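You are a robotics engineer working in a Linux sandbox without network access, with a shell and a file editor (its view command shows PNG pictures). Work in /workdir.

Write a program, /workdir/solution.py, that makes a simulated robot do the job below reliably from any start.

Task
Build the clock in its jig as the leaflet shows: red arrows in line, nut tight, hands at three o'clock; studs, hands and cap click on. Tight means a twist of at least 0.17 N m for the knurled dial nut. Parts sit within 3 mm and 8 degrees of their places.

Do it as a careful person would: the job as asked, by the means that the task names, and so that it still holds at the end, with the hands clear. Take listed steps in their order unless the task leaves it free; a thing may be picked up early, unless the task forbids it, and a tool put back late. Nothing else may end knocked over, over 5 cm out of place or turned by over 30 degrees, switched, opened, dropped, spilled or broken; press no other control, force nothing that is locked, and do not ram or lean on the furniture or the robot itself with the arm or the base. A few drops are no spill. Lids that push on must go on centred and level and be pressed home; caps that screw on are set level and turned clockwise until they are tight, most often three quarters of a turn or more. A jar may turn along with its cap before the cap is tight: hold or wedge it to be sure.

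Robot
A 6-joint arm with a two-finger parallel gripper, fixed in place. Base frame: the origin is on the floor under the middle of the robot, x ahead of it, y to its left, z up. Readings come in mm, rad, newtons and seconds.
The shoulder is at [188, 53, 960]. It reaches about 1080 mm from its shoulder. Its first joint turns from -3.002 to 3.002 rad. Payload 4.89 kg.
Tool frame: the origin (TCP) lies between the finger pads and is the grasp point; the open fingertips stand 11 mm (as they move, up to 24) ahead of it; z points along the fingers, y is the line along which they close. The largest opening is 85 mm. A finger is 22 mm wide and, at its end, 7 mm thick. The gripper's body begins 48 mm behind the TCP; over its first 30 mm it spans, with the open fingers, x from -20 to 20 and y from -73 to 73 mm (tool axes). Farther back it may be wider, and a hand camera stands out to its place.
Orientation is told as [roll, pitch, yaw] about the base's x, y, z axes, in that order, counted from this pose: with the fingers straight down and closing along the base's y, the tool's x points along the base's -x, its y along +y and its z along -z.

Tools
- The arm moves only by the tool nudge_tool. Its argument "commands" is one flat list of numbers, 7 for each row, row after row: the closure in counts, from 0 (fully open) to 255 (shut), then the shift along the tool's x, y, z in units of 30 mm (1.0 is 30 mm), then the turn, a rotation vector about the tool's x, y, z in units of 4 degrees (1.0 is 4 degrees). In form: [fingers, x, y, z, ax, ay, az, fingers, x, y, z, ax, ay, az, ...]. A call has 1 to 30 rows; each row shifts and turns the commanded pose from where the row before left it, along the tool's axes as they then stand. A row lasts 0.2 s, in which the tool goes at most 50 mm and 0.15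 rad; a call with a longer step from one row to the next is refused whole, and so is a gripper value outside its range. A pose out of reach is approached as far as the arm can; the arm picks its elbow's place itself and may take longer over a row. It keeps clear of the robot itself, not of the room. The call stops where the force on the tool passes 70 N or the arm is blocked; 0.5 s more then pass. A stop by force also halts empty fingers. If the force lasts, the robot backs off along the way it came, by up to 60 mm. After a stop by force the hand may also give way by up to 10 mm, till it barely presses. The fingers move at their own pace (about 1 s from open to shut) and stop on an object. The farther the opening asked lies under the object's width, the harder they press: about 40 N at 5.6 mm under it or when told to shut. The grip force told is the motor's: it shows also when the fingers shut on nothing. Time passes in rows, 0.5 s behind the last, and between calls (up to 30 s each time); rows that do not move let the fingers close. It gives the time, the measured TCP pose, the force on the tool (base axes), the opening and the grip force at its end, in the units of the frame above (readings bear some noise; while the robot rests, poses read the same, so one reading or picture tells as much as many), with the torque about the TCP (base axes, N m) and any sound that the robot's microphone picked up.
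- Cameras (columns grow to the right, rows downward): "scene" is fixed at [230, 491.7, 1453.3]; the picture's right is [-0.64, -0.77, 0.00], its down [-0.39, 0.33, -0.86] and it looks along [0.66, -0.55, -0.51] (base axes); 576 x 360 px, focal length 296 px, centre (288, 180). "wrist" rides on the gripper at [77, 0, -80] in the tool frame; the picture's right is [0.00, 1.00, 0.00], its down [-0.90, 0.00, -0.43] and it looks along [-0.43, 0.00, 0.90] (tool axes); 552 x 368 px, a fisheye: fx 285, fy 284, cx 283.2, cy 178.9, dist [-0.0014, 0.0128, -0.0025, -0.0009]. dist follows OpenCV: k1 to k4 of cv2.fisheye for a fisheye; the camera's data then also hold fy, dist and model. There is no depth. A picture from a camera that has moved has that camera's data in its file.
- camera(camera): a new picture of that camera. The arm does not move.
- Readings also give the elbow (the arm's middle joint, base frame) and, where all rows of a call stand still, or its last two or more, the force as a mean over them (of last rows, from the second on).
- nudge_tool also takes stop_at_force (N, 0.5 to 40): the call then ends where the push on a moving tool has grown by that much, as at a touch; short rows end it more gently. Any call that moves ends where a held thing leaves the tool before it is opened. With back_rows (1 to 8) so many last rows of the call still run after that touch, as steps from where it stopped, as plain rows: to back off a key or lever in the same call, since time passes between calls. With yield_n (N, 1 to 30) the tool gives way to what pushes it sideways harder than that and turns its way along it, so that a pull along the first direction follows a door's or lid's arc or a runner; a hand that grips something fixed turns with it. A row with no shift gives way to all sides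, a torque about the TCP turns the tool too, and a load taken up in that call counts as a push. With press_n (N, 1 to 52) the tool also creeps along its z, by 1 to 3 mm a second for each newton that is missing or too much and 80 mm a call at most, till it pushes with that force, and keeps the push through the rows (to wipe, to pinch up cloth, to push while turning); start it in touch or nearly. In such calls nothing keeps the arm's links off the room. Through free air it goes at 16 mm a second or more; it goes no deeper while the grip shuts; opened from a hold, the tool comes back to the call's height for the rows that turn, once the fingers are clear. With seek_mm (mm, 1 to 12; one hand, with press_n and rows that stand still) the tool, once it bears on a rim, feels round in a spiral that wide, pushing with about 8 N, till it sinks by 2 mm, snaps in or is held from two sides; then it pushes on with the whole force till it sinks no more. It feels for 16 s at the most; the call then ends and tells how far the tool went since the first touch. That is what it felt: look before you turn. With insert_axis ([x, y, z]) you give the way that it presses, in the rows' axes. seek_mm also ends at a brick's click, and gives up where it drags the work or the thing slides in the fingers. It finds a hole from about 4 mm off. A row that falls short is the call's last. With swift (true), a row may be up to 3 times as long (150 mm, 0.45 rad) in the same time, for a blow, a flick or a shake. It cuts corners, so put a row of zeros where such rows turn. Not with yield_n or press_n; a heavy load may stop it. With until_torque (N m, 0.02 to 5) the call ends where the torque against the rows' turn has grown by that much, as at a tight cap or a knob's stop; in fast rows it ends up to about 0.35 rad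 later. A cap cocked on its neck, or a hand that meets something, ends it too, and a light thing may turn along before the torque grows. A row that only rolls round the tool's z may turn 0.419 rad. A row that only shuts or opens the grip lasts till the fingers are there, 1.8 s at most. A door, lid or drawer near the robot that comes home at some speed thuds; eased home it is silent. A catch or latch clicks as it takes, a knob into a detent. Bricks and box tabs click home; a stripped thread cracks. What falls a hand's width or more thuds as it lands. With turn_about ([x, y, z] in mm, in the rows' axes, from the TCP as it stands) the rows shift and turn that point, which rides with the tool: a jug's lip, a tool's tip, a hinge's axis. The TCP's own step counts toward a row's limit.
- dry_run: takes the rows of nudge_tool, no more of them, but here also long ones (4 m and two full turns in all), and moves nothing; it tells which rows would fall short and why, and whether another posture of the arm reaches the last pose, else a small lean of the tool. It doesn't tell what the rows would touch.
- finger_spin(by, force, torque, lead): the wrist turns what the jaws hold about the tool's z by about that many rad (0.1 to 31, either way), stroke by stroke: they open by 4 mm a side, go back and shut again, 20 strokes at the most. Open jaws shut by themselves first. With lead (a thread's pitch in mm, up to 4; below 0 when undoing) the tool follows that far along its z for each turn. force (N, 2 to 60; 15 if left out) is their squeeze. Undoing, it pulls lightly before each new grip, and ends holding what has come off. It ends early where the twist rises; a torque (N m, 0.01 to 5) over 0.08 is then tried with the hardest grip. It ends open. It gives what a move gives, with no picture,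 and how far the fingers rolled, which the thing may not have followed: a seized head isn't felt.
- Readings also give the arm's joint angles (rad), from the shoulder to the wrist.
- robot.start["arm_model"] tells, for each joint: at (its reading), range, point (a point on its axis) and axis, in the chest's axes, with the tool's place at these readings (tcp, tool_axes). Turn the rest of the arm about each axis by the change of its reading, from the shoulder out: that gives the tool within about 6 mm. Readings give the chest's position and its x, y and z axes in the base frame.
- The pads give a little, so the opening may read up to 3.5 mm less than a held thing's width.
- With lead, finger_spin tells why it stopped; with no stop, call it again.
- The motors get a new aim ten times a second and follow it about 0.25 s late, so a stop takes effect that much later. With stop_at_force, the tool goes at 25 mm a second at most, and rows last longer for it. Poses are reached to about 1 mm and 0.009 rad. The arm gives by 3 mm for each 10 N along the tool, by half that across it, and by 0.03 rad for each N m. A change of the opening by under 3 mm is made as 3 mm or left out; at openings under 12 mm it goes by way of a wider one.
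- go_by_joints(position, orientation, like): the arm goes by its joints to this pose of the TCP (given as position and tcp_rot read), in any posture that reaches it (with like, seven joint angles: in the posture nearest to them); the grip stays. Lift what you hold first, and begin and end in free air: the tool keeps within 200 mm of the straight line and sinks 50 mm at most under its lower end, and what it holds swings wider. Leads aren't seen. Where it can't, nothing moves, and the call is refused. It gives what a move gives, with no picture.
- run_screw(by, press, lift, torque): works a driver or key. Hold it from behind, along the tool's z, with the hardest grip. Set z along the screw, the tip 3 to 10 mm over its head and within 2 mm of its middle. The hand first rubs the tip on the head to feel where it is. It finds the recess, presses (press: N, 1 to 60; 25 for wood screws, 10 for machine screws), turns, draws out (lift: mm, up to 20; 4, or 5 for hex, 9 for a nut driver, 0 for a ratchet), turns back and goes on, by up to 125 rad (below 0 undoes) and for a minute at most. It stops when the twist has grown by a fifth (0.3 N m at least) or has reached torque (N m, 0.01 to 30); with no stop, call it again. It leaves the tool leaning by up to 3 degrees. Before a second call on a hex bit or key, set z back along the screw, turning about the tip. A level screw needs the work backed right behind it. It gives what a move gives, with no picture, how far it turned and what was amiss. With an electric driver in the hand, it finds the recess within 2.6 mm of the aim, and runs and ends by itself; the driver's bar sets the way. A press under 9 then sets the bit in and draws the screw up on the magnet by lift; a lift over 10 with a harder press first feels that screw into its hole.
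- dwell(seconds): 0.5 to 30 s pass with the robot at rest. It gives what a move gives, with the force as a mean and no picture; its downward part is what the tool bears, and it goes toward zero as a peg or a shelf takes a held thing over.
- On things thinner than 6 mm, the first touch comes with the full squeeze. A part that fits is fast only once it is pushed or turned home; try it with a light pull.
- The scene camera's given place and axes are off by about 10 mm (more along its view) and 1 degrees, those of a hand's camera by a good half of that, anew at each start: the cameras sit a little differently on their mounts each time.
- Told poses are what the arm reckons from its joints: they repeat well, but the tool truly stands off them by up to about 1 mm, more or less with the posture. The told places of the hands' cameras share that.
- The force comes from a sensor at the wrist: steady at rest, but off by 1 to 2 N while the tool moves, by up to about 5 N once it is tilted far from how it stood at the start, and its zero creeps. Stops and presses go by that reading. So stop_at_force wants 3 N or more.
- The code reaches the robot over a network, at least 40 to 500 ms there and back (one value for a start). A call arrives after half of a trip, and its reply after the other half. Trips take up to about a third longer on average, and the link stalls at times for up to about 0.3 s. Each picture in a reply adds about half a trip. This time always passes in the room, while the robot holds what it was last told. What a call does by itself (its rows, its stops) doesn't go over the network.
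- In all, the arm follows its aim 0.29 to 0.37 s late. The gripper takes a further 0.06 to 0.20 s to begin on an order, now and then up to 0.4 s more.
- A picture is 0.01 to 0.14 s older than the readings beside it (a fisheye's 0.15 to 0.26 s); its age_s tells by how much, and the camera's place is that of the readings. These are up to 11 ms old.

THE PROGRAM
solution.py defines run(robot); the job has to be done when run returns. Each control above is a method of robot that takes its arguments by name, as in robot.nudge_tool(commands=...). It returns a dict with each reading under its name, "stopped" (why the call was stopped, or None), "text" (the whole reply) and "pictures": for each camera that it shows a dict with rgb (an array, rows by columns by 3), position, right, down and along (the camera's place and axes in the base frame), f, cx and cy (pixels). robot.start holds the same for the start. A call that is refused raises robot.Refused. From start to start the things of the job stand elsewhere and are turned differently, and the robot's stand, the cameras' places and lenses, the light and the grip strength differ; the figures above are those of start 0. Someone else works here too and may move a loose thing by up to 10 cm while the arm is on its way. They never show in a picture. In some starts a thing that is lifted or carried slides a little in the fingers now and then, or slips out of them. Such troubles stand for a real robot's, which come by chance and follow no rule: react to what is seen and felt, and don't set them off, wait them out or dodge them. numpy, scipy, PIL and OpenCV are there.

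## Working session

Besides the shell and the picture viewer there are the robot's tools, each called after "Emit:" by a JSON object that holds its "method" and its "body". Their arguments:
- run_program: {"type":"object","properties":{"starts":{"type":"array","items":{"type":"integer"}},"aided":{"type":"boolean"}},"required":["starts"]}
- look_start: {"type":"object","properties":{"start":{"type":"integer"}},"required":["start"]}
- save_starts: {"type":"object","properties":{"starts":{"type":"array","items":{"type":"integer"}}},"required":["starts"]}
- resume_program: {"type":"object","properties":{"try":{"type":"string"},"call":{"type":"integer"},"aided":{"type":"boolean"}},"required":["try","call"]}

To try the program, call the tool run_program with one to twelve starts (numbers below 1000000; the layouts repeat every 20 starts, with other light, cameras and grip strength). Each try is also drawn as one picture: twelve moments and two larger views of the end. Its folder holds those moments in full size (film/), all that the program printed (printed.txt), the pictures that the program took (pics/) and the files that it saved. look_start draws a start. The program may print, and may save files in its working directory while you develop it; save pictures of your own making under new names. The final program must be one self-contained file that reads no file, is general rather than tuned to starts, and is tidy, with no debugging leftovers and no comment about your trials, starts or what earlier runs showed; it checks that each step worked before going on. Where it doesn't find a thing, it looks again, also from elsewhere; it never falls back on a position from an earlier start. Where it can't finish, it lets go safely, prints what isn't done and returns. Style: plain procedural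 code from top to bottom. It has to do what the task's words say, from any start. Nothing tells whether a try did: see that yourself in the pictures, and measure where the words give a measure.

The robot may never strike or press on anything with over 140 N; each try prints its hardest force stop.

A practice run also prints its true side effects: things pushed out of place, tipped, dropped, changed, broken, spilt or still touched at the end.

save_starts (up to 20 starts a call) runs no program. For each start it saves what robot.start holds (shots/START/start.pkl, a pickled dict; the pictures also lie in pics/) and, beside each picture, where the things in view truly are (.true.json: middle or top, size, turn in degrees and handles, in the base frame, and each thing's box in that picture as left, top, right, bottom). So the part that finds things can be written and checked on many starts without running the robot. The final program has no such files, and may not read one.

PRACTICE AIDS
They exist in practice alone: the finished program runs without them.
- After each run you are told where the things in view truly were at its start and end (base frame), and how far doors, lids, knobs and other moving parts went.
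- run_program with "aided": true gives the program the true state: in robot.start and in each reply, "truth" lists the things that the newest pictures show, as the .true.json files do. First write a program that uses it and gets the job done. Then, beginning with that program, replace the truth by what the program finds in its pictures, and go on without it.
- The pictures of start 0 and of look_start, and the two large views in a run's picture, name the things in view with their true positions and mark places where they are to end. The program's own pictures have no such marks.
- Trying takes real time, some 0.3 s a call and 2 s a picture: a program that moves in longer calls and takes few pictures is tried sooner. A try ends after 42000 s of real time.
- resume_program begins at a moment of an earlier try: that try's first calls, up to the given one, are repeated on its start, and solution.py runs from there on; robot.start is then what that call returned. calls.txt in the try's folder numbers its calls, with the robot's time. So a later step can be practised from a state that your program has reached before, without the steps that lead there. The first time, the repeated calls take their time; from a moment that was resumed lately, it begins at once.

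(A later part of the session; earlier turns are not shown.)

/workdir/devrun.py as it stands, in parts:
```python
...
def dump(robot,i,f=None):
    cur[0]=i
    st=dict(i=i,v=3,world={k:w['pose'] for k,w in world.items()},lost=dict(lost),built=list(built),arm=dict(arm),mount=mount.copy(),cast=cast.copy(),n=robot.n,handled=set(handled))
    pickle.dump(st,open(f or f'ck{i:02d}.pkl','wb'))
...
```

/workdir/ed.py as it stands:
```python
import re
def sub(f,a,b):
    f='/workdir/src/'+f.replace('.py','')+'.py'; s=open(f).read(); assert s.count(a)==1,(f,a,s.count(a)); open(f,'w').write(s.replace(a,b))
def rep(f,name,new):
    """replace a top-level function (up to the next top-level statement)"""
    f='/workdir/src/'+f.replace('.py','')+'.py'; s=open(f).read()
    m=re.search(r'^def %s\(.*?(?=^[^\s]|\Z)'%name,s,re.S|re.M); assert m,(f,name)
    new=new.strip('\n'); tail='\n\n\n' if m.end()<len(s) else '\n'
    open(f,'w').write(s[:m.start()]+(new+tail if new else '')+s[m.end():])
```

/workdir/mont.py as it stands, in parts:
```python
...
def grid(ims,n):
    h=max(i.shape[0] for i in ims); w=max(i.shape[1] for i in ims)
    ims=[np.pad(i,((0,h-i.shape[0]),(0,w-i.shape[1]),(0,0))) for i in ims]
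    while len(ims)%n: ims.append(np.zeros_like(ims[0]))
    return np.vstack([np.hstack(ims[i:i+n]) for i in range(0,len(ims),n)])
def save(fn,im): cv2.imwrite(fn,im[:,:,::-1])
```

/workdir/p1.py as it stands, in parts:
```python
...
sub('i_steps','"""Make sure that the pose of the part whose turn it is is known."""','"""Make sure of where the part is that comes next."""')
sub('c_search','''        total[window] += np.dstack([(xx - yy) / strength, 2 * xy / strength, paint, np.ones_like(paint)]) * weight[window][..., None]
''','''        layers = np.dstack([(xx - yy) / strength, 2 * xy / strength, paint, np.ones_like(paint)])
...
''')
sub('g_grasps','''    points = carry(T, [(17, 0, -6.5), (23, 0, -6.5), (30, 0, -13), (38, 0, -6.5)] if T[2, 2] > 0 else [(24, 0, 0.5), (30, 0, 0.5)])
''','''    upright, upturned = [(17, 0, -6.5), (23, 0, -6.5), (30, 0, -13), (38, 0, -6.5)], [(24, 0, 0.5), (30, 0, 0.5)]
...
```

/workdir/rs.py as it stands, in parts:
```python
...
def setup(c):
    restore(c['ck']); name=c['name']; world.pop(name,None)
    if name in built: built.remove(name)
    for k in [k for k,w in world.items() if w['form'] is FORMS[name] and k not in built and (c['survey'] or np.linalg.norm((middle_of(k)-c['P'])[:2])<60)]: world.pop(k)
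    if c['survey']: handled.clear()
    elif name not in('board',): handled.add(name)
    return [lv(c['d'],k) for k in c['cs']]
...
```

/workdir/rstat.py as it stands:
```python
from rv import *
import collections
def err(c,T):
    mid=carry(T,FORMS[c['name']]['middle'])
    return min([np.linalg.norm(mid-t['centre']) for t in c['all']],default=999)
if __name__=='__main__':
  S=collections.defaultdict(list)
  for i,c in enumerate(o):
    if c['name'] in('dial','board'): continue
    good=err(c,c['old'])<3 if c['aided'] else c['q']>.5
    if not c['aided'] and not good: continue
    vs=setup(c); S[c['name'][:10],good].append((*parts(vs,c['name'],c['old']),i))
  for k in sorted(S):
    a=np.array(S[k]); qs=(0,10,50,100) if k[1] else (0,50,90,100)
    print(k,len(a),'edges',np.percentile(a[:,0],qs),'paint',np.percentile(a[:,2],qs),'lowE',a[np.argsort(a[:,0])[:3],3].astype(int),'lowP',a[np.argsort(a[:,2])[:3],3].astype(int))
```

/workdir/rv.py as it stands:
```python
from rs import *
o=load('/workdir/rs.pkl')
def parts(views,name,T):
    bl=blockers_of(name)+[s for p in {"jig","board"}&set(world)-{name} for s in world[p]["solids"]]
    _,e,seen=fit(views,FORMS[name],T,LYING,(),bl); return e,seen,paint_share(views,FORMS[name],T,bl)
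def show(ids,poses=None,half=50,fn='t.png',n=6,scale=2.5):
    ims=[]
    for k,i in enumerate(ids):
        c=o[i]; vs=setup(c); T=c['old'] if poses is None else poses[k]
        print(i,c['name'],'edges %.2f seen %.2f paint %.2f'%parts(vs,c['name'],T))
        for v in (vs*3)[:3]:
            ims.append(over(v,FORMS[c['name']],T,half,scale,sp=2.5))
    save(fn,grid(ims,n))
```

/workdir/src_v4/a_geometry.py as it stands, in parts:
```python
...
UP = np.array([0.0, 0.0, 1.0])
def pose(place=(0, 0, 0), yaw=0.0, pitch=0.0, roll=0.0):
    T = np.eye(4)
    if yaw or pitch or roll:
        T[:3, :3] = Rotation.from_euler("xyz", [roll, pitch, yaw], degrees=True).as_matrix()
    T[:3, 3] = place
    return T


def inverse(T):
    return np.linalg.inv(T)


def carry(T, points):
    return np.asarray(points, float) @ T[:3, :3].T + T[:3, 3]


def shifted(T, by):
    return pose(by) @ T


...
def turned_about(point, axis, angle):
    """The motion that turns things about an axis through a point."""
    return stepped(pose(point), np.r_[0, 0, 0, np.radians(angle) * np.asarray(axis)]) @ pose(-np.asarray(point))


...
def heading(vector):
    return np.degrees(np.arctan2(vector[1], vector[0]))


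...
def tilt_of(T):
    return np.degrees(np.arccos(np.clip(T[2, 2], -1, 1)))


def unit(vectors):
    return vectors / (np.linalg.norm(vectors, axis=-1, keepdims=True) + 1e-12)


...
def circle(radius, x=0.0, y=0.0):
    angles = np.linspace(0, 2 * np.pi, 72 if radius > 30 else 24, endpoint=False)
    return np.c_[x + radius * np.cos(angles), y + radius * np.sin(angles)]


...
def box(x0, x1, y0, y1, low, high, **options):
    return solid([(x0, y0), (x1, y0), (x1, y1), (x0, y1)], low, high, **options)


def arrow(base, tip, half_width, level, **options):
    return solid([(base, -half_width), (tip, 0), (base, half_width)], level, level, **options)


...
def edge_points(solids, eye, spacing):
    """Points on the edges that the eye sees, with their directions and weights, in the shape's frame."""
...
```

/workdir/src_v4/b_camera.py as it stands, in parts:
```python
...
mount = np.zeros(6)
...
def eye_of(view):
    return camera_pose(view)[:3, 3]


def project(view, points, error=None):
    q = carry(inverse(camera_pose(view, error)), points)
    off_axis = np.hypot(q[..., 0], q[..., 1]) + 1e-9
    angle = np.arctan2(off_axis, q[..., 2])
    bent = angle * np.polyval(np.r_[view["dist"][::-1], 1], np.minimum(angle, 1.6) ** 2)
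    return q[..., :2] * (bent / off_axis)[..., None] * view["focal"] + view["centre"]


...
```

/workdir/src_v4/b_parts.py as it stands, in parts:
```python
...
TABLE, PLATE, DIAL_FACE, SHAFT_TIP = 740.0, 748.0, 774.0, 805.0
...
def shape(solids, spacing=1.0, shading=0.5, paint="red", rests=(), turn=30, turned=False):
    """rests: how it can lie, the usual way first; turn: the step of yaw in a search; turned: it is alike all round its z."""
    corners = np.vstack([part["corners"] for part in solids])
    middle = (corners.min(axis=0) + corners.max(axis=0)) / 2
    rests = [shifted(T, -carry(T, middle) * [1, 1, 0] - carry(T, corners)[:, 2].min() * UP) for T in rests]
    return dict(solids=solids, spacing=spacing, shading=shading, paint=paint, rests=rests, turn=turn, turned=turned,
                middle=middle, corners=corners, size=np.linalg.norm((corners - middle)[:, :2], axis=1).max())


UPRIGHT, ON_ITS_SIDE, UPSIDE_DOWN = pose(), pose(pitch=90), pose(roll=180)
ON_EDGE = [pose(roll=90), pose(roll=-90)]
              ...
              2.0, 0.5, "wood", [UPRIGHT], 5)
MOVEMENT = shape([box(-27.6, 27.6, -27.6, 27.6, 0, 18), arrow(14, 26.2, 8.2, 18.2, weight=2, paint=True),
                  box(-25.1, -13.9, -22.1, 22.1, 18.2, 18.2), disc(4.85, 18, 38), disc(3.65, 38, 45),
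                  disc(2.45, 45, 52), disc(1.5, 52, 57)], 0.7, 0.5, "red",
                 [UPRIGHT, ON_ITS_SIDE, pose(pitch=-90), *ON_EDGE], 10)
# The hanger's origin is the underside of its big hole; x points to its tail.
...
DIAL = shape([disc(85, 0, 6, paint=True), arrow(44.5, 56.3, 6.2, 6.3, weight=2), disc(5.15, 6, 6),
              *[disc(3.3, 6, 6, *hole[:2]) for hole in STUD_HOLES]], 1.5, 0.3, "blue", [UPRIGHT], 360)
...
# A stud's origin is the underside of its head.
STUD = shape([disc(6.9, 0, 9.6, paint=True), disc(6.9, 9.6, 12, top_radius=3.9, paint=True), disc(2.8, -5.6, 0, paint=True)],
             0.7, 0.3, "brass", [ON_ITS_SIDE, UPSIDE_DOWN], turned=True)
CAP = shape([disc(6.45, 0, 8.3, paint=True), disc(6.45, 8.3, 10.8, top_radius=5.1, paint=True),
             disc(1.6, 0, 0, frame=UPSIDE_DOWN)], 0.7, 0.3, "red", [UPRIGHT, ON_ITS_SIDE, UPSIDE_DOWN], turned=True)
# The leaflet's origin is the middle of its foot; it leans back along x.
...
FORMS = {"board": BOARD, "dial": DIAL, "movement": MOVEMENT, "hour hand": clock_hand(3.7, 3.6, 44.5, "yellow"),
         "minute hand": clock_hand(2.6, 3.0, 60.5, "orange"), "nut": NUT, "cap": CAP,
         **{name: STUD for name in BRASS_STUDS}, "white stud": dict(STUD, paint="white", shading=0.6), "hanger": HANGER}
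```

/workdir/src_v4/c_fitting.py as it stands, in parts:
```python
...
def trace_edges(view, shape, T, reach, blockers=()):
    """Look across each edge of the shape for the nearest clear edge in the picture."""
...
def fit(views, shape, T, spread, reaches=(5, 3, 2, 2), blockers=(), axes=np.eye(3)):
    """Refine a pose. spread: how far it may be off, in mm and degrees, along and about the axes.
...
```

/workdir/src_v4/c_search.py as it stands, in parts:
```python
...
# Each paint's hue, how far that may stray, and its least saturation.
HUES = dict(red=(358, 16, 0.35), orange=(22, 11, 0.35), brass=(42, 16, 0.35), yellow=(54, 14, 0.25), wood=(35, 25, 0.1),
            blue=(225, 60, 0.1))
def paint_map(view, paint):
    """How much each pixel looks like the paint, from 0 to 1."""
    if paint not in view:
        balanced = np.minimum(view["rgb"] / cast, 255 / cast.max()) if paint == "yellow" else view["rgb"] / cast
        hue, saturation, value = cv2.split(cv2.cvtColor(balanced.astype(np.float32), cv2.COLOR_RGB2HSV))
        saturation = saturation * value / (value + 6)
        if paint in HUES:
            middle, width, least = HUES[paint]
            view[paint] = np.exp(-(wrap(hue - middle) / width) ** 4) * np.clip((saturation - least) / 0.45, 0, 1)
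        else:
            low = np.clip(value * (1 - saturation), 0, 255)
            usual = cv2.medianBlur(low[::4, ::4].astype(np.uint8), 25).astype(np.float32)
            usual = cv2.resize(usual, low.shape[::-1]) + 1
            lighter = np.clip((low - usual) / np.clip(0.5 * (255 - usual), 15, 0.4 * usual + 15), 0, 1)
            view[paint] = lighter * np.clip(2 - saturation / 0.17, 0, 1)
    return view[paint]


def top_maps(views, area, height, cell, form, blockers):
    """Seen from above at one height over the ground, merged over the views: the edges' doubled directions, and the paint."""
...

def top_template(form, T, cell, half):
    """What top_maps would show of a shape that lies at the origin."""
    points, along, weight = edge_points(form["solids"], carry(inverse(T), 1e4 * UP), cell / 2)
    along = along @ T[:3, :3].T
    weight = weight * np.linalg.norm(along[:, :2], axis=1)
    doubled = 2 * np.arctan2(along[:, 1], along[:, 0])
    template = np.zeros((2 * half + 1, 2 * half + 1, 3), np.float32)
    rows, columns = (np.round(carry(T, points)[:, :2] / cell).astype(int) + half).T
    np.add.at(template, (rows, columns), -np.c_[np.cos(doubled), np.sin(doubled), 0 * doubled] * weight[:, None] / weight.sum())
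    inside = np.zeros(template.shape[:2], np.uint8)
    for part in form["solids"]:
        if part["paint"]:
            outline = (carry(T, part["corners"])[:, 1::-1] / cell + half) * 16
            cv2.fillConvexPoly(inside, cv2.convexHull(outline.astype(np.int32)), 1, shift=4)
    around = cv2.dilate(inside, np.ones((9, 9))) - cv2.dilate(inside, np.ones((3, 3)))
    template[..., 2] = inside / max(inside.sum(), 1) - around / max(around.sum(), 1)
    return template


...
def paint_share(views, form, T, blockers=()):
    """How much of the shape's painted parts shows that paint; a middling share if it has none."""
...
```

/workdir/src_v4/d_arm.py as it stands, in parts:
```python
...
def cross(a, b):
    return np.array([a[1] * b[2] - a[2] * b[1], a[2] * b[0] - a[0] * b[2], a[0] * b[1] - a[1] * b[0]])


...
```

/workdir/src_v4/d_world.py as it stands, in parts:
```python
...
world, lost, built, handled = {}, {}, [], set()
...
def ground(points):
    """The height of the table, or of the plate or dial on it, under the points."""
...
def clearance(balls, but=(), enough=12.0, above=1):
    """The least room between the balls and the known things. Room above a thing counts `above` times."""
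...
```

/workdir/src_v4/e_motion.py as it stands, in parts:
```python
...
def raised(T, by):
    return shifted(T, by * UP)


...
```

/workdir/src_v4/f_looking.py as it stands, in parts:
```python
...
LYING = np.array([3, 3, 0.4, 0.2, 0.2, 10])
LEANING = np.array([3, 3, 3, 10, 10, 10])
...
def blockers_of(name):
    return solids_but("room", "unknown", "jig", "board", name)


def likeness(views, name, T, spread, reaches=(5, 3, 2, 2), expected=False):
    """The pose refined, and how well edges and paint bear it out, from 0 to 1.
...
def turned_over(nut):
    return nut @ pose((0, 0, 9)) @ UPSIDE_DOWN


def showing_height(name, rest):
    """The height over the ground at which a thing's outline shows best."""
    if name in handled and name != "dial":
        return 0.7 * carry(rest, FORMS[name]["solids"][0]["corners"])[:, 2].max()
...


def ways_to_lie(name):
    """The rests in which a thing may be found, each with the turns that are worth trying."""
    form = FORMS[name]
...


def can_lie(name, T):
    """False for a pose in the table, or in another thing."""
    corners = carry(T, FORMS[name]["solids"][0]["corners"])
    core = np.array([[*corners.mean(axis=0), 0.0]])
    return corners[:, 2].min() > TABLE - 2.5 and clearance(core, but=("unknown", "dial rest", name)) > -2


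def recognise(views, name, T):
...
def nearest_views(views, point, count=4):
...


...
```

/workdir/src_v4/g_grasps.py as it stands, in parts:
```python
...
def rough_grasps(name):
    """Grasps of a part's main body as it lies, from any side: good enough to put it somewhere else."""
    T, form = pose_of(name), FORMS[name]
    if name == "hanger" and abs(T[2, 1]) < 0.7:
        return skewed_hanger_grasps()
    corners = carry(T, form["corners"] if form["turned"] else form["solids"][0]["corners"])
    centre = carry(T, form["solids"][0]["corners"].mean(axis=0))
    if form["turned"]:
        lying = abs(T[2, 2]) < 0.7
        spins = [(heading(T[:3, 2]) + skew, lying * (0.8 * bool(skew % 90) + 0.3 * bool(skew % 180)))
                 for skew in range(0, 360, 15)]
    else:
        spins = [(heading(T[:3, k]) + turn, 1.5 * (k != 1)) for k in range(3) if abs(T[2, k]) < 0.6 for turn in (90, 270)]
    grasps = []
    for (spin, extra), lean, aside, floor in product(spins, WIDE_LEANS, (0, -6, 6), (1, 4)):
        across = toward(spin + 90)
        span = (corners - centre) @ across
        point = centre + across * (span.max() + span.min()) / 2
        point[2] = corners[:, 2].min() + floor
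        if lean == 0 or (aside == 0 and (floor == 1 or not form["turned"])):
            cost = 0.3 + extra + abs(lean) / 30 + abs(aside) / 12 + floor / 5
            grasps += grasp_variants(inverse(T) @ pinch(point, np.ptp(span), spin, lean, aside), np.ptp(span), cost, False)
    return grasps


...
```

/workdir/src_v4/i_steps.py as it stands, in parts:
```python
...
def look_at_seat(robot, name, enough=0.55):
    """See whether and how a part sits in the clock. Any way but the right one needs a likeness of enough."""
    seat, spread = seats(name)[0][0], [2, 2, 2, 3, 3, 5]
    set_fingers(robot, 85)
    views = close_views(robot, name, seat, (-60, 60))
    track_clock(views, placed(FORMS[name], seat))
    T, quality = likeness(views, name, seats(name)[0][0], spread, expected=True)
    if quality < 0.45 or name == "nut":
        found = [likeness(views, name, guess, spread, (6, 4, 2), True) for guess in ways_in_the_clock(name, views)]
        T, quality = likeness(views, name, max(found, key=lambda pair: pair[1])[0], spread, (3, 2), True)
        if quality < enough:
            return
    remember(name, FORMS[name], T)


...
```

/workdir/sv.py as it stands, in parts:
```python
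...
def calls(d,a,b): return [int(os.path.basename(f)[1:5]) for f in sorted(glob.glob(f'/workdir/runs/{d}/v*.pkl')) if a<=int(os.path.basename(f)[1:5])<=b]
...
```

```bash
cd /workdir && cat > estat.py <<'E'
from rstat import *
def run_(key,binf):
    S=collections.defaultdict(list)
    for i,c in enumerate(o):
        if key not in c['name'] or not (err(c,c['old'])<1.6 if c['aided'] else c['q']>.55): continue
        vs=setup(c); name=c['name']; T=fit(vs,FORMS[name],c['old'],LYING,(2,2))[0]
        for v in vs:
            t=trace_edges(v,FORMS[name],T,2)
            if not t: continue
            out=np.sign(np.sum((project(v,carry(T,t['local']))-project(v,carry(T,FORMS[name]['middle'])))*t['across'],1))
            for p,w,tr_,m,s in zip(t['local'],t['weight'],t['trust'],t['miss'],out): S[binf(p)].append((w,tr_*np.exp(-.5*(m/.9)**2),tr_,m*s))
    tot=sum(np.array(a)[:,0].sum() for a in S.values())
    print(key)
    for k in sorted(S,key=str):
        a=np.array(S[k]); w=a[:,0]
        if w.sum()/tot>.01: print('  ',k,'share %.2f score %.2f trust %.2f miss %.2f'%(w.sum()/tot,*(a[:,1:].T@w/w.sum()[None])[:2],(a[:,3]*w*a[:,2]).sum()/(w*a[:,2]).sum()))
def rz(p):
    r=np.hypot(*p[:2]); z=p[2]
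    for zz in (-5.6,0,8.3,9,9.6,10.8,12):
        if abs(z-zz)<.02: return ('rim',zz,round(r))
    return ('side',round(r/2)*2)
def hb(p):
    r=np.hypot(*p[:2]); return ('hub' if r<6.7 else 'blade',round(r) if r<6.7 else 0,round(p[2],1) if min(abs(p[2]-np.array([0,5.6,7])))<.02 else 's')
if __name__=='__main__':
    run_('brass',rz); run_('white',rz); run_('cap',rz); run_('hour',hb); run_('minute',hb)
E
time python3 estat.py
```

```text
brass
   ('rim', -5.6, 3) share 0.08 score 0.44 trust 0.80 miss -0.85
   ('rim', 0, 3) share 0.03 score 0.32 trust 0.44 miss -0.20
   ('rim', 0, 7) share 0.17 score 0.62 trust 0.69 miss -0.01
   ('rim', 12, 4) share 0.09 score 0.70 trust 0.84 miss -0.30
   ('rim', 9.6, 7) share 0.27 score 0.36 trust 0.57 miss 0.18
   ('side', 2) share 0.09 score 0.61 trust 0.70 miss -0.22
   ('side', 4) share 0.02 score 0.85 trust 0.95 miss -0.17
   ('side', 6) share 0.24 score 0.82 trust 0.95 miss -0.33
white
   ('rim', -5.6, 3) share 0.08 score 0.44 trust 0.70 miss -0.38
   ('rim', 0, 3) share 0.04 score 0.46 trust 0.67 miss -0.16
   ('rim', 0, 7) share 0.18 score 0.62 trust 0.78 miss 0.32
   ('rim', 12, 4) share 0.08 score 0.74 trust 0.84 miss -0.00
   ('rim', 9.6, 7) share 0.28 score 0.36 trust 0.50 miss 0.37
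   ('side', 2) share 0.09 score 0.59 trust 0.71 miss 0.04
   ('side', 4) share 0.02 score 0.83 trust 0.93 miss 0.08
   ('side', 6) share 0.23 score 0.84 trust 0.94 miss 0.18
cap
   ('rim', 0, 2) share 0.01 score 0.46 trust 0.81 miss -0.45
   ('rim', 0, 6) share 0.19 score 0.76 trust 0.93 miss -0.41
   ('rim', 10.8, 5) share 0.12 score 0.60 trust 0.78 miss 0.26
   ('rim', 8.3, 6) share 0.60 score 0.77 trust 0.87 miss 0.01
   ('side', 6) share 0.08 score 0.80 trust 0.96 miss -0.35
hour
   ('blade', 0, np.float64(5.6)) share 0.23 score 0.58 trust 0.84 miss 0.16
   ('blade', 0, np.float64(7.0)) share 0.31 score 0.61 trust 0.83 miss 0.33
   ('hub', 4, np.float64(7.0)) share 0.12 score 0.78 trust 0.90 miss -0.06
   ('hub', 6, np.float64(7.0)) share 0.02 score 0.15 trust 0.29 miss 0.79
   ('hub', 7, 's') share 0.04 score 0.62 trust 0.83 miss 0.19
   ('hub', 7, np.float64(0.0)) share 0.10 score 0.64 trust 0.83 miss -0.09
   ('hub', 7, np.float64(7.0)) share 0.16 score 0.58 trust 0.71 miss 0.06
minute
   ('blade', 0, np.float64(5.6)) share 0.30 score 0.75 trust 0.90 miss -0.18
   ('blade', 0, np.float64(7.0)) share 0.34 score 0.75 trust 0.90 miss -0.03
   ('hub', 3, np.float64(-0.0)) share 0.03 score 0.54 trust 0.90 miss 0.10
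   ('hub', 3, np.float64(7.0)) share 0.05 score 0.77 trust 0.88 miss -0.07
   ('hub', 6, np.float64(7.0)) share 0.01 score 0.04 trust 0.08 miss -0.37
   ('hub', 7, 's') share 0.03 score 0.68 trust 0.90 miss -0.02
   ('hub', 7, np.float64(0.0)) share 0.10 score 0.76 trust 0.89 miss -0.09
   ('hub', 7, np.float64(7.0)) share 0.12 score 0.61 trust 0.77 miss 0.08
real	0m18.023s
user	0m15.481s
sys	0m0.892s
```

```bash
cd /workdir && python3 - <<'E'
from ed import *
rep('a_geometry','solid','''
def solid(outline, low, high, weight=1.0, smooth=False, bevel=None, paint=False, frame=None):
    """An upright prism on an anticlockwise outline. Without height it is a flat mark.

    weight tells how plainly its edges show, paint whether it has the shape's colour.
    With a bevel (height, share) it goes on to that height and tapers to that share of its width.
    """
    outline = np.array(outline, float)
    n, flat = len(outline), high == low
    rings = [(low, 1), (high + 0.01 * flat, 1)] + ([bevel] if bevel else [])
    corners = np.vstack([np.c_[outline * share, np.full(n, level)] for level, share in rings])
    if frame is not None:
        corners = carry(frame, corners)
    count = len(corners) - n
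    i = np.arange(count)
    j = i - i % n + (i + 1) % n
    sides = unit(np.cross(corners[j] - corners[i], corners[i + n] - corners[i]))
    lid = UP if frame is None else frame[:3, 2]
    normals = np.vstack([sides, -lid, lid])
    offsets = np.sum(normals * corners[np.r_[i, 0, -1]], axis=1)
    # An edge has two corners, two faces, and a weight for when it is not part of the outline.
    crease = np.full(count, 1.0 if flat else 0.4)
    on_top = i + n >= count
    edges = [np.c_[i + n, j + n, i, np.where(on_top, count + 1, i + n), crease * on_top]]
    if not flat:
        edges += [np.c_[i, j, i, np.full(count, count), crease][:n], np.c_[j, j + n, i, j, crease * (not smooth)]]
    return dict(corners=corners, normals=normals, offsets=offsets, edges=np.vstack(edges),
                low=corners.min(axis=0), high=corners.max(axis=0), weight=weight, flat=flat, paint=paint)
''')
rep('a_geometry','disc','''
def disc(radius, low, high, x=0.0, y=0.0, **options):
    return solid(circle(radius, x, y), low, high, smooth=True, **options)
''')
sub('b_parts','''STUD = shape([disc(6.9, 0, 9.6, paint=True), disc(6.9, 9.6, 12, top_radius=3.9, paint=True), disc(2.8, -5.6, 0, paint=True)],
             0.7, 0.3, "brass", [ON_ITS_SIDE, UPSIDE_DOWN], turned=True)
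CAP = shape([disc(6.45, 0, 8.3, paint=True), disc(6.45, 8.3, 10.8, top_radius=5.1, paint=True),
             disc(1.6, 0, 0, frame=UPSIDE_DOWN)], 0.7, 0.3, "red", [UPRIGHT, ON_ITS_SIDE, UPSIDE_DOWN], turned=True)''',
'''STUD = shape([disc(6.9, 0, 9.6, bevel=(12, 0.57), paint=True),
              disc(2.8, 0, 4.7, bevel=(5.6, 0.7), paint=True, frame=UPSIDE_DOWN)],
             0.7, 0.3, "brass", [ON_ITS_SIDE, UPSIDE_DOWN, pose(pitch=48)], turned=True)
CAP = shape([disc(6.45, 0, 8.3, bevel=(10.8, 0.79), paint=True), disc(1.6, 0, 0, frame=UPSIDE_DOWN)],
            0.7, 0.3, "red", [UPRIGHT, ON_ITS_SIDE, UPSIDE_DOWN], turned=True)''')
sub('b_parts','''                middle=middle, corners=corners, size''','''                middle=middle, core=(solids[0]["low"] + solids[0]["high"]) / 2, corners=corners,
                size''')
sub('g_grasps','''carry(T, form["solids"][0]["corners"].mean(axis=0))''','''carry(T, form["core"])''')
E
cat > sfit.py <<'E'
from rstat import *
from scipy.optimize import minimize
cs=[]
for i,c in enumerate(o):
    if 'stud' in c['name'] and (err(c,c['old'])<1.6 if c['aided'] else c['q']>.55) and (i%4==0 or 'white' in c['name'] and i%2==0):
        vs=setup(c); cs.append((vs,mount.copy(),c['old'],c['name']))
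print(len(cs),[t['size'] for t in o[393]['all']][:1])
def sc(p):
    f=shape([disc(p[0],0,p[1],bevel=(p[2],p[3])),disc(p[4],0,p[5],bevel=(p[6],p[7]),frame=UPSIDE_DOWN)],0.7,0.3,turned=True); r=[]
    for vs,m,T,n in cs:
        mount[:]=m; r.append(fit(vs,dict(f,shading=FORMS[n]['shading']),T,LYING,(2,2))[1])
    return np.mean(r),np.min(r)
p=np.array([6.9,9.6,12,.57,2.8,4.7,5.6,.7]); st=np.array([.08,.4,.2,.08,.12,.5,.2,.15]); b=sc(p); print(b)
for it in range(2):
  for k in range(8):
    for s in (1,-1):
        q=p.copy(); q[k]+=s*st[k]
        if q[5]>=q[6]: continue
        r=sc(q)
        if r[0]>b[0]: p,b=q,r; break
  print(p,b)
E
time python3 sfit.py
```

```text
53 [[14.0, 14.0, 18.0]]
(np.float64(0.7176243369093862), np.float64(0.5927287943433882))
[ 6.82  9.6  12.    0.57  2.68  4.2   5.4   0.7 ] (np.float64(0.7306450692688243), np.float64(0.586324383178163))
[ 6.74  9.6  12.    0.57  2.8   4.2   5.4   0.7 ] (np.float64(0.7323012146925175), np.float64(0.5608039626040381))
real	0m52.853s
user	0m47.951s
sys	0m0.523s
```

```bash
cd /workdir && python3 - <<'E'
from ed import *
sub('b_parts','disc(6.9, 0, 9.6, bevel','disc(6.85, 0, 9.6, bevel')
sub('b_parts','disc(2.8, 0, 4.7, bevel=(5.6, 0.7)','disc(2.8, 0, 4.4, bevel=(5.5, 0.7)')
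sub('c_search','yellow=(54, 14, 0.25)','yellow=(57, 16, 0.15)')
rep('c_search','top_template','''
def top_template(form, T, cell, eye, height):
    """What top_maps would show of a shape that lies at the origin, in a picture taken from the eye."""
    def flat(points):
        rays = carry(T, points) - eye
        return (eye + rays * (height - eye[2]) / rays[:, 2:])[:, :2] / cell

    half = int(np.abs(flat(form["corners"])).max()) + 6
    points, along, weight = edge_points(form["solids"], carry(inverse(T), eye), cell / 2)
    along = flat(points + 0.01 * along) - flat(points)
    weight = weight * np.linalg.norm(along, axis=1)
    doubled = 2 * np.arctan2(along[:, 1], along[:, 0])
    template = np.zeros((2 * half + 1, 2 * half + 1, 3), np.float32)
    rows, columns = (np.round(flat(points)).astype(int) + half).T
    np.add.at(template, (rows, columns), -np.c_[np.cos(doubled), np.sin(doubled), 0 * doubled] * weight[:, None] / weight.sum())
    inside = np.zeros(template.shape[:2], np.uint8)
    for part in form["solids"]:
        if part["paint"] and (not part["flat"] or carry(inverse(T), eye)[2] > part["high"][2]):
            outline = (flat(part["corners"])[:, ::-1] + half) * 16
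            cv2.fillConvexPoly(inside, cv2.convexHull(outline.astype(np.int32)), 1, shift=4)
    around = cv2.dilate(inside, np.ones((9, 9))) - cv2.dilate(inside, np.ones((3, 3)))
    template[..., 2] = inside / max(inside.sum(), 1) - around / max(around.sum(), 1)
    return template
''')
rep('c_search','search','''
def search(views, form, lying, area, height, cell, yaws, count, blur=0.7, blockers=(), close=False):
    """The likeliest poses of a shape in an area, best first, each with its score.

    lying is its pose on the ground at the origin without a turn; height is where it shows best.
    In a small area (close), each picture is matched from its own side; else all are matched from straight above.
    """
    centre = np.array([np.mean(area[:2]), np.mean(area[2:]), 0.0])
    layers = []
    for group in [[view] for view in views] if close else [views]:
        maps = top_maps(group, area, height, cell, form, blockers)
        maps[..., :2] = cv2.GaussianBlur(maps[..., :2], (0, 0), blur) * max(1.0, blur)
        layers.append((cv2.split(maps), eye_of(group[0]) - centre - ground(centre) * UP if close else 1e4 * UP))
    best, best_yaw = np.full(maps.shape[:2], -1.0, np.float32), np.zeros(maps.shape[:2])
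    for yaw in yaws:
        score = sum(cv2.filter2D(layer, -1, template, borderType=cv2.BORDER_CONSTANT) for maps, eye in layers
                    for layer, template in zip(maps, cv2.split(top_template(form, pose(yaw=yaw) @ lying, cell, eye, height))))
        best_yaw[score > best] = yaw
        best = np.maximum(best, score)
    found = []
    for _ in range(count):
        row, column = np.unravel_index(best.argmax(), best.shape)
        place = np.array([area[0] + row * cell, area[2] + column * cell, 0.0])
        found.append((pose(place + ground(place) * UP, best_yaw[row, column]) @ lying, best[row, column] / len(layers)))
        cv2.circle(best, (int(column), int(row)), int(max(0.5 * form["size"], 11) / cell), -1.0, -1)
    return found
''')
sub('b_parts','''[UPRIGHT, ON_ITS_SIDE, pose(pitch=-90), *ON_EDGE], 10)''','''[UPRIGHT, *[pose(pitch=tilt) @ pose(yaw=side) for tilt in (90, 124) for side in (0, 90, 180, 270)]], 10)''')
E
python3 - <<'E'
from rstat import *
ids=[i for i,c in enumerate(o) if c['d']=='032_start215' and c['name']=='movement']
for i in ids: print(i,o[i]['P'].round(),o[i]['q'],[(t['centre'],t['yaw'],t['tilt']) for t in o[i]['all']][:1])
for i in [467,487,482,208,209,210,372]:
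    c=o[i]; vs=setup(c); name=c['name']; form=FORMS[name]; m=c['P']; t0=time.time()
    area=m[0]-70,m[0]+70,m[1]-70,m[1]+70; r=[]
    for rest,yaws in ways_to_lie(name):
        for T,s in search(vs,form,rest,area,showing_height(name,rest),1.0,yaws,2,blockers=blockers_of(name),close=True):
            T2,q=likeness(vs,name,T,LYING,(7,4,2)); r.append((round(float(s),2),round(float(q),2),round(float(err(c,T2)),1),round(float(tilt_of(T2)))))
    print(i,name,sorted(r)[::-1][:4],round(time.time()-t0,1))
E
ls runs/032_start215/v*.pkl | wc -l; grep -n "recognise movement" runs/032_start215/log.txt | head -20
```

```text
537 [ 554. -307.  769.] 0.74 [([554.0, -307.0, 768.0], 83.0, 0)]
547 [ 576. -376.  769.] 0.06 [([505.0, -262.0, 757.0], 152.0, 125)]
548 [ 607. -367.  769.] 0.07 [([505.0, -262.0, 757.0], 152.0, 125)]
549 [ 587. -398.  768.] 0.06 [([505.0, -262.0, 757.0], 152.0, 125)]
550 [ 609. -391.  770.] 0.05 [([505.0, -262.0, 757.0], 152.0, 125)]
551 [ 613. -381.  769.] 0.06 [([505.0, -262.0, 757.0], 152.0, 125)]
552 [ 821. -245.  776.] 0.11 [([505.0, -262.0, 757.0], 152.0, 125)]
553 [ 796. -251.  777.] 0.08 [([505.0, -262.0, 757.0], 152.0, 125)]
554 [ 822. -265.  778.] 0.09 [([505.0, -262.0, 757.0], 152.0, 125)]
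467 hanger [(0.47, 0.52, 1.8, 23), (0.15, 0.14, 17.5, 23)] 1.1
487 hanger [(0.46, 0.54, 1.7, 22), (0.29, 0.3, 5.6, 180), (0.26, 0.19, 15.6, 180), (0.2, 0.11, 23.0, 90)] 4.4
482 brass stud A [(1.31, 0.73, 0.9, 48), (1.17, 0.3, 2.3, 180), (1.04, 0.29, 2.4, 90), (0.23, 0.0, 40.3, 48)] 0.8
208 hanger [(0.46, 0.55, 0.6, 90), (0.43, 0.23, 2.4, 90), (0.32, 0.3, 25.0, 90), (0.31, 0.23, 33.0, 90)] 4.7
209 hanger [(0.37, 0.22, 70.3, 90), (0.36, 0.22, 77.7, 90), (0.35, 0.27, 50.4, 90), (0.35, 0.21, 78.5, 90)] 4.4
210 hanger [(0.37, 0.2, 62.9, 90), (0.36, 0.19, 77.5, 90), (0.35, 0.27, 78.3, 90), (0.34, 0.26, 49.9, 90)] 4.6
372 minute hand [(0.61, 0.34, 17.5, 6), (0.6, 0.32, 15.8, 180), (0.58, 0.26, 8.5, 90), (0.57, 0.21, 10.0, 90)] 6.0
135
64:  > recognise movement q=0.74 [ 554.53 -306.41  739.67] [  0.1   0.1 172.7]
162:  > recognise movement q=0.06 [ 576.6  -377.53  739.53] [ -0.   -0.  -11.2]
169:  > recognise movement q=0.07 [ 608.57 -367.32  739.82] [  -0.     0.1 -138.7]
196:  > recognise movement q=0.06 [ 589.63 -399.75  739.96] [ 0.   0.  78.5]
203:  > recognise movement q=0.05 [ 575.14 -380.64  740.14] [-0.  -0.   0.9]
245:  > recognise movement q=0.06 [ 589.84 -398.53  739.82] [-0.  -0.  74.6]
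252:  > recognise movement q=0.11 [ 793.18 -246.26  775.28] [-1.6 89.9 -1.5]
298:  > recognise movement q=0.08 [ 833.88 -238.74  776.05] [ -9.6 -90.    9.8]
305:  > recognise movement q=0.09 [ 799.54 -251.27  748.74] [ 0.  -0.1  0.4]
```

```bash
cd /workdir && python3 - <<'E'
from rstat import *
ims=[]
for i,c in enumerate(o):
    if c['name']=='movement' and c['survey']:
        vs=setup(c); ims.append(cv2.resize(vs[1]['rgb'],None,fx=.5,fy=.5,interpolation=cv2.INTER_AREA))
d='032_start215'; cs=calls(d,0,9999)
P=np.array([505,-262,757.]); vs=[lv(d,c) for c in cs if c>o[547]['cs'][0]-12]
vs=nearest_views(vs,P,4); print([v['call'] for v in vs],o[547]['cs'])
ims+=[cv2.resize(v['rgb'],None,fx=.5,fy=.5,interpolation=cv2.INTER_AREA) for v in vs]
save('t.png',grid(ims,5))
E
```

```text
[205, 208, 253, 323] [199, 202, 205]
```

View /workdir/t.png

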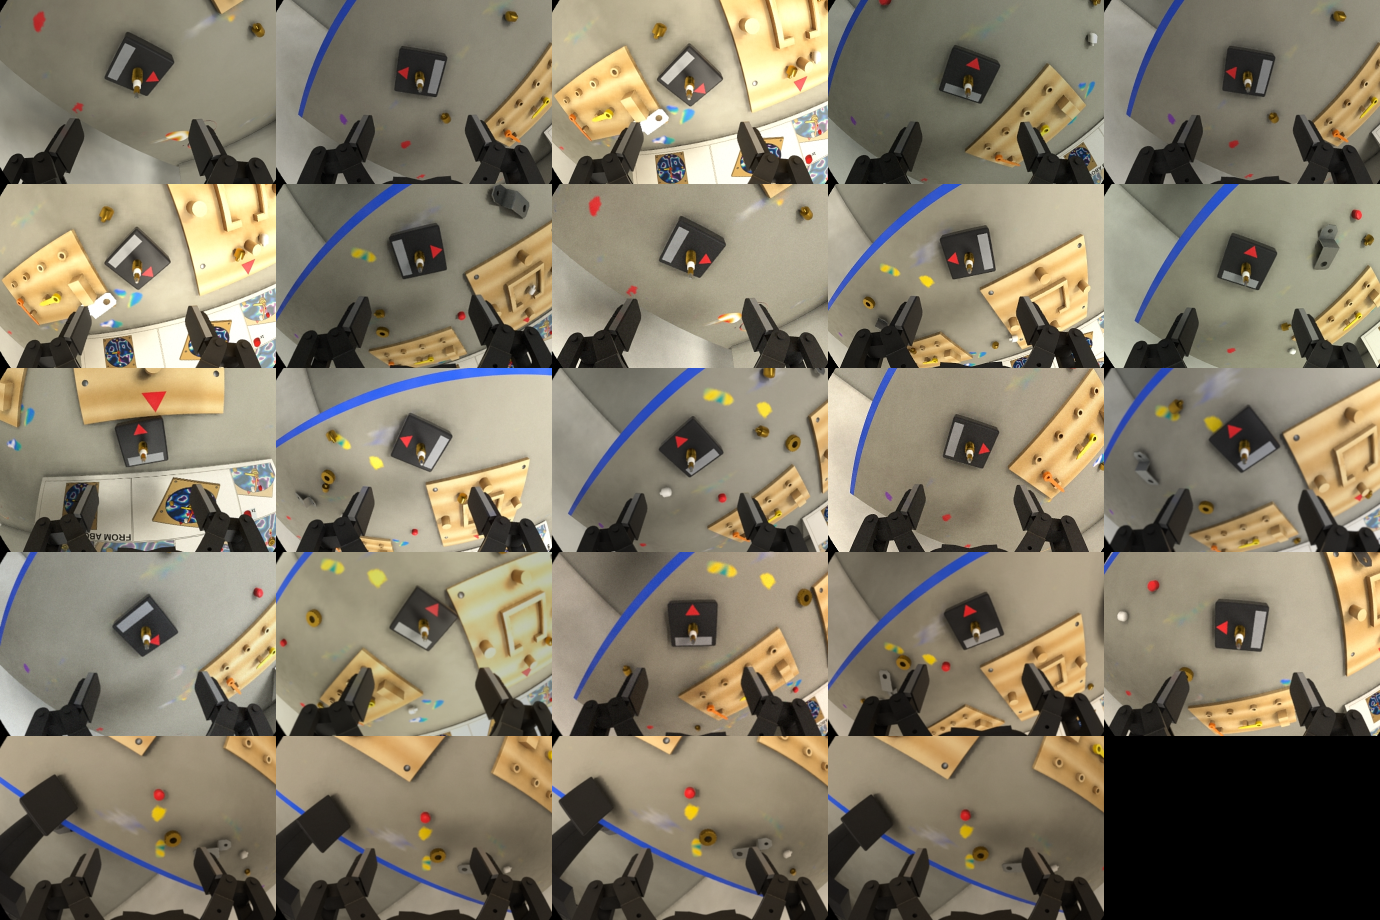

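```bash
cd /workdir && python3 - <<'E'
from ed import *
sub('c_search','''if part["paint"] and (not part["flat"] or carry(inverse(T), eye)[2] > part["high"][2]):''','''if part["paint"]:''')
sub('c_search','''        else:
            low = np.clip''','''        elif paint == "black":
            view[paint] = np.clip(3 - 4 * value / np.median(value), 0, 1) * np.clip(2 - saturation / 0.25, 0, 1)
        else:
            low = np.clip''')
sub('b_parts','''MOVEMENT = shape([box(-27.6, 27.6, -27.6, 27.6, 0, 18), arrow(14, 26.2, 8.2, 18.2, weight=2, paint=True),''','''MOVEMENT = shape([box(-27.6, 27.6, -27.6, 27.6, 0, 18, paint=True), arrow(14, 26.2, 8.2, 18.2, weight=2),''')
sub('b_parts','''disc(1.5, 52, 57)], 0.7, 0.5, "red",''','''disc(1.5, 52, 57)], 0.7, 0.5, "black",''')
rep('f_looking','likeness','''
def arrow_share(views, form, T, blockers=()):
    """How much of the arrow on the movement or the dial shows red."""
    return paint_share(views, shape([dict(form["solids"][1], paint=True)]), T, blockers)


def likeness(views, name, T, spread, reaches=(5, 3, 2, 2), expected=False):
    """The pose refined, and how well edges and paint bear it out, from 0 to 1.

    Glare may hide the paint, so it counts less where the thing is expected, and on the nut, which nothing resembles.
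    """
    blockers = blockers_of(name) + [s for plate in {"jig", "board"} & set(world) - {name} for s in world[plate]["solids"]]
    T, edges, seen = fit(views, FORMS[name], T, spread, reaches, blockers)
    paint = paint_share(views, FORMS[name], T, blockers)
    if name == "movement" and tilt_of(T) < 45:
        paint = arrow_share(views, MOVEMENT, T, blockers)
    return T, edges * min(1.0, seen / 0.5) * min(1.0, paint / 0.45 + 0.5 * (expected or name == "nut"))
''')
rep('f_looking','can_lie','''
def can_lie(name, T):
    """False for a pose in the table, or in another thing."""
    corners = carry(T, FORMS[name]["solids"][0]["corners"])
    core = np.array([[*carry(T, FORMS[name]["core"]), 0.0]])
    return corners[:, 2].min() > TABLE - 2.5 and clearance(core, but=("unknown", "dial rest", name)) > -2
''')
rep('f_looking','recognise','''
def lying_guesses(views, name, middle):
    """Poses round a place in which the pictures seem to show the thing lying flat."""
    form = FORMS[name]
    area = middle[0] - 64, middle[0] + 64, middle[1] - 64, middle[1] + 64
    found = [pair for rest, yaws in ways_to_lie(name)
             for pair in search(views, form, rest, area, showing_height(name, rest), 1.0, yaws, 2,
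                                blockers=blockers_of(name), close=True)]
    turns = range(0, 360, 30 if form["turned"] else 90 if name == "movement" else 180)
    return [[turned_about(carry(T, form["middle"]), UP, turn) @ T for turn in turns]
            for T, _ in sorted(found, key=lambda pair: -pair[1])]


def leaning_guesses(view, name, T):
    """Poses that look much like T in this picture, but lie higher or slope."""
    middle = carry(T, FORMS[name]["middle"])
    ray, axis = eye_of(view) - middle, unit(cross(UP, T[:3, 0] + 0.01 * T[:3, 2]))
    guesses = [shifted(turned_about(middle, axis, slope) @ T, ray * up / ray[2])
               for up, slope in product((0, 6, 12, 18), (0, -14, 14, -28, 28))]
    return [guess for guess in guesses if carry(guess, FORMS[name]["corners"])[:, 2].min() > TABLE - 4]


def best_match(views, name, guesses, spread):
    """The guess that the pictures bear out best, refined, and its likeness."""
    found = [likeness(views, name, guess, spread, (7, 4)) for guess in guesses]
    found = [likeness(views, name, T, spread) for T, _ in sorted(found, key=lambda pair: -pair[1] * can_lie(name, pair[0]))[:4]]
    return max([(T, quality * can_lie(name, T)) for T, quality in found], key=lambda pair: pair[1], default=(None, 0.0))


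def recognise(views, name, T):
    """Try the ways in which the thing may lie at about this pose, and take the best."""
    form = FORMS[name]
    middle, guesses = carry(T, form["middle"]), [T]
    if name == "dial":
        red = [arrow_share(views, DIAL, T @ pose(yaw=yaw)) for yaw in range(0, 360, 3)]
        guesses = [T @ pose(yaw=3 * np.argmax(np.convolve(red[-1:] + red + red[:1], [1, 1, 1], "valid")))]
    elif name != "board" and views:
        guesses += [guess for turned in lying_guesses(views, name, middle) for guess in turned]
    best, quality = best_match(views, name, guesses, LYING)
    if form["size"] < 80 and (quality < 0.6 or name == "hanger" or "hand" in name):
        guesses = [guess for view in views for turned in lying_guesses([view], name, middle)[:2]
                   for flat in turned[:1 if form["turned"] else 4] for guess in leaning_guesses(view, name, flat)]
        leaning, other = best_match(views, name, guesses + [best, raised(best, 6)], LEANING)
        if other > quality + 0.06 * (name in handled or form["turned"]):
            best, quality = leaning, other
    if form["turned"] and abs(best[2, 2]) < 0.8:
        best = best @ pose(yaw=heading(-best[2, :2]))
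    # The nut looks alike either way up, so it is taken to lie the way nearest to that in which it was left.
    if name == "nut" and best[:3, 2] @ lost.get(name, UPRIGHT)[:3, 2] < 0:
        best = turned_over(best)
    return best, quality
''')
E
cat > rtest.py <<'E'
import os; os.environ['OMP_NUM_THREADS']=os.environ['OPENBLAS_NUM_THREADS']='1'
from rstat import *
import multiprocessing as mp
cv2.setNumThreads(1)
def one(i):
    c=o[i]; vs=setup(c); name=c['name']; f=FORMS[name]; t0=time.time()
    T=c['old'] if name in('dial','board') else pose([*c['P'][:2],ground(c['P'])],37)@f['rests'][0]
    T,q=recognise(vs,name,T); return i,T,q,time.time()-t0
def report(R):
    for i,T,q,t in R:
        c=o[i]; e0,e1=err(c,c['old']),err(c,T); d=np.linalg.norm(carry(T-c['old'],FORMS[c['name']]['middle']))
        if c['aided']: odd=(e1<4.2 and q<.55) or (e1>=4.2 and (q>.36 or e0<4.2)) or (e0>4.2 and e1<4.2)
        else: odd=(c['q']>.5)!=(q>.5) or (q>.5 and d>1.5)
        if odd: print(i,c['d'][4:],c['name'],'old q %.2f e %.1f | new q %.2f e %.1f tilt %.0f'%(c['q'],e0,q,e1,tilt_of(T)),T[:3,3].round(),'%.0fs'%t)
    print('time',np.percentile([r[3] for r in R],(50,90,100)))
if __name__=='__main__':
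    ids=eval(sys.argv[1]); ids=[i for i in ids if o[i]['name']!='dial' or o[i]['survey']]
    with mp.Pool(2) as p: R=p.map(one,ids,1)
    pickle.dump(R,open('rtest.pkl','wb')); report(R)
E
time python3 rtest.py "[368,370,371,372,455,467,482,208,209,211,218,445,461,572,573,547,548,189,537,530,451,436,28,31]"
```

```text
368 start210 minute hand old q 0.38 e 16.9 | new q 0.68 e 0.6 tilt 28 [ 567. -149.  797.] 32s
370 start210 minute hand old q 0.33 e 11.8 | new q 0.66 e 0.4 tilt 28 [ 568. -150.  797.] 36s
371 start210 minute hand old q 0.35 e 10.3 | new q 0.71 e 0.8 tilt 28 [ 567. -149.  797.] 38s
372 start210 minute hand old q 0.41 e 16.9 | new q 0.70 e 0.6 tilt 29 [ 567. -150.  798.] 43s
455 start213 hour hand old q 0.37 e 1.7 | new q 0.51 e 1.7 tilt 1 [ 727. -471.  757.] 19s
467 start213 hanger old q 0.23 e 10.3 | new q 0.52 e 1.8 tilt 22 [ 959. -610.  745.] 25s
208 start123 hanger old q 0.50 e 44.2 | new q 0.58 e 0.6 tilt 90 [ 702. -249.  760.] 27s
211 start123 hanger old q 0.67 e 0.6 | new q 0.34 e 75.4 tilt 86 [ 705. -171.  767.] 29s
461 start213 brass stud B old q 0.00 e 28.3 | new q 0.69 e 0.8 tilt 90 [ 776. -175.  755.] 1s
572 start216 brass stud C old q 0.37 e 13.2 | new q 0.47 e 66.2 tilt 48 [611. -51. 779.] 11s
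573 start216 brass stud C old q 0.41 e 70.8 | new q 0.48 e 65.8 tilt 48 [604. -45. 779.] 11s
436 start212 hanger old q 0.36 e 100.6 | new q 0.42 e 116.2 tilt 82 [ 683. -202.  755.] 45s
31 start123 hanger old q 0.74 e 197.7 | new q 0.53 e 191.1 tilt 78 [ 924. -174.  757.] 24s
time [24.98 44.54 98.34]
real	5m22.045s
user	7m11.977s
sys	0m0.607s
```

```bash
cd /workdir && python3 - <<'E'
from ed import *
rep('f_looking','can_lie','''
def can_lie(name, T):
    """False for a pose in the table, or in another thing."""
    form = FORMS[name]
    points = carry(T, [form["core"]] if form["size"] > 80 else np.vstack([form["core"], form["corners"]]))
    return clearance(np.c_[points, np.zeros(len(points))], but=("unknown", "dial rest", name), enough=0) > -2.5
''')
sub('f_looking','middle[0] - 64, middle[0] + 64, middle[1] - 64, middle[1] + 64','middle[0] - 72, middle[0] + 72, middle[1] - 72, middle[1] + 72')
E
OMP_NUM_THREADS=1 python3 - <<'E'
from rtest import *
import cProfile,pstats
p=cProfile.Profile(); p.enable(); r=one(368); r2=one(467); p.disable(); print(r[2:],r2[2:])
pstats.Stats(p).sort_stats('cumtime').print_stats(22)
E
```

```text
(np.float64(0.6802684409947651), 33.23356533050537) (np.float64(0.5174483368729366), 20.691772937774658)
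         13281131 function calls (13281071 primitive calls) in 53.971 seconds

   Ordered by: cumulative time
   List reduced from 315 to 22 due to restriction <22>

   ncalls  tottime  percall  cumtime  percall filename:lineno(function)
        2    0.000    0.000   53.971   26.985 /workdir/rtest.py:5(one)
        2    0.000    0.000   53.924   26.962 /workdir/src/f_looking.py:179(recognise)
        4    0.002    0.000   38.091    9.523 /workdir/src/f_looking.py:172(best_match)
      474    0.005    0.000   37.724    0.080 /workdir/devrun.py:33(lk)
      474    0.017    0.000   37.718    0.080 /workdir/src/f_looking.py:113(likeness)
      474    0.069    0.000   36.475    0.077 /workdir/src/c_fitting.py:73(fit)
     5816    0.055    0.000   25.882    0.004 /workdir/src/c_fitting.py:85(<genexpr>)
     4362    2.746    0.001   25.442    0.006 /workdir/src/c_fitting.py:13(trace_edges)
        8    0.001    0.000   15.794    1.974 /workdir/src/f_looking.py:151(lying_guesses)
       20    0.111    0.006   15.787    0.789 /workdir/src/c_search.py:112(search)
     2052    0.133    0.000   15.261    0.007 {built-in method builtins.sum}
     6072    0.112    0.000   15.103    0.002 /workdir/src/c_search.py:126(<genexpr>)
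     4968   10.627    0.002   10.627    0.002 {filter2D}
      980    0.328    0.000   10.453    0.011 /workdir/src/c_fitting.py:54(solve_robustly)
    16374    4.716    0.000    9.904    0.001 /workdir/src/a_geometry.py:143(hidden)
    20580    0.029    0.000    9.831    0.000 /workdir/src/c_fitting.py:89(<lambda>)
    76494    2.459    0.000    9.646    0.000 /workdir/src/b_camera.py:26(project)
    20580    0.399    0.000    8.846    0.000 /workdir/src/c_fitting.py:49(edge_misses)
     6018    2.581    0.000    8.306    0.001 /workdir/src/a_geometry.py:159(edge_points)
   811964    8.299    0.000    8.299    0.000 {method 'reduce' of 'numpy.ufunc' objects}
     5163    0.227    0.000    4.048    0.001 /workdir/src/b_camera.py:61(in_sight)
     1656    0.306    0.000    3.963    0.002 /workdir/src/c_search.py:88(top_template)
```

```bash
cd /workdir && python3 - <<'E'
from ed import *
rep('f_looking','lying_guesses','''
def lying_guesses(views, name, middle):
    """Poses round a place in which the pictures seem to show the thing lying flat, best first, each in several turns."""
    form = FORMS[name]
    area = middle[0] - 72, middle[0] + 72, middle[1] - 72, middle[1] + 72
    found = [pair for rest, yaws in ways_to_lie(name)
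             for pair in search(views, form, rest, area, showing_height(name, rest), 1.0, yaws, 2,
                                blockers=blockers_of(name), close=True)]
    turns = range(0, 360, 30 if form["turned"] else 90 if name == "movement" else 180)
    return [[turned_about(carry(T, form["middle"]), UP, turn) @ T for turn in turns[:1 if form["turned"] and T[2, 2] ** 2 > 0.8 else None]]
            for T, _ in sorted(found, key=lambda pair: -pair[1])]
''')
rep('f_looking','leaning_guesses','''
def leaning_guesses(views, name, T):
    """Poses that look much like T in these pictures, but lie higher or slope."""
    middle = carry(T, FORMS[name]["middle"])
    ray = np.mean([eye_of(view) for view in views], axis=0) - middle
    axis = unit(cross(UP, T[:3, 0] + 0.01 * T[:3, 2]))
    guesses = [shifted(turned_about(middle, axis, slope) @ T, ray * up / ray[2])
               for up, slope in product((0, 6, 12, 18), (0, -14, 14, -28, 28))]
    return [guess for guess in guesses if carry(guess, FORMS[name]["corners"])[:, 2].min() > TABLE - 4]
''')
rep('f_looking','recognise','''
def recognise(views, name, T):
    """Try the ways in which the thing may lie at about this pose, and take the best. Lying flat is the likelier way."""
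    form = FORMS[name]
    if name == "dial":
        red = [arrow_share(views, DIAL, T @ pose(yaw=yaw)) for yaw in range(0, 360, 3)]
        T = T @ pose(yaw=3 * np.argmax(np.convolve(red[-1:] + red + red[:1], [1, 1, 1], "valid")))
    if form["size"] > 80 or not views:
        return best_match(views, name, [T], LYING)
    middle = carry(T, form["middle"])
    flat = lying_guesses(views, name, middle)
    best, quality = best_match(views, name, [T] + sum(flat, []), LYING)
    margin = 0.06 * (name in handled or form["turned"])
    for group in [views] + [[view] for view in views]:
        if quality > 0.6 and (group is not views or form["turned"] or name == "movement"):
            break
        if group is not views:
            flat = lying_guesses(group, name, middle)
        guesses = [guess for turns in flat[:2] for lying in turns[:1 if form["turned"] else None]
                   for guess in leaning_guesses(group, name, lying)]
        leaning, other = best_match(views, name, [best] + guesses, LEANING)
        if other > quality + margin:
            best, quality, margin = leaning, other, 0.0
    if form["turned"] and abs(best[2, 2]) < 0.8:
        best = best @ pose(yaw=heading(-best[2, :2]))
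    # The nut looks alike either way up, so it is taken to lie the way nearest to that in which it was left.
    if name == "nut" and best[:3, 2] @ lost.get(name, UPRIGHT)[:3, 2] < 0:
        best = turned_over(best)
    return best, quality
''')
sub('f_looking','key=lambda pair: pair[1], default=(None, 0.0))','key=lambda pair: pair[1])')
E
(time python3 rtest.py "range(576)") > rtest.out 2>&1 &
sleep 570; cat rtest.out
```

```text
(no output)
```

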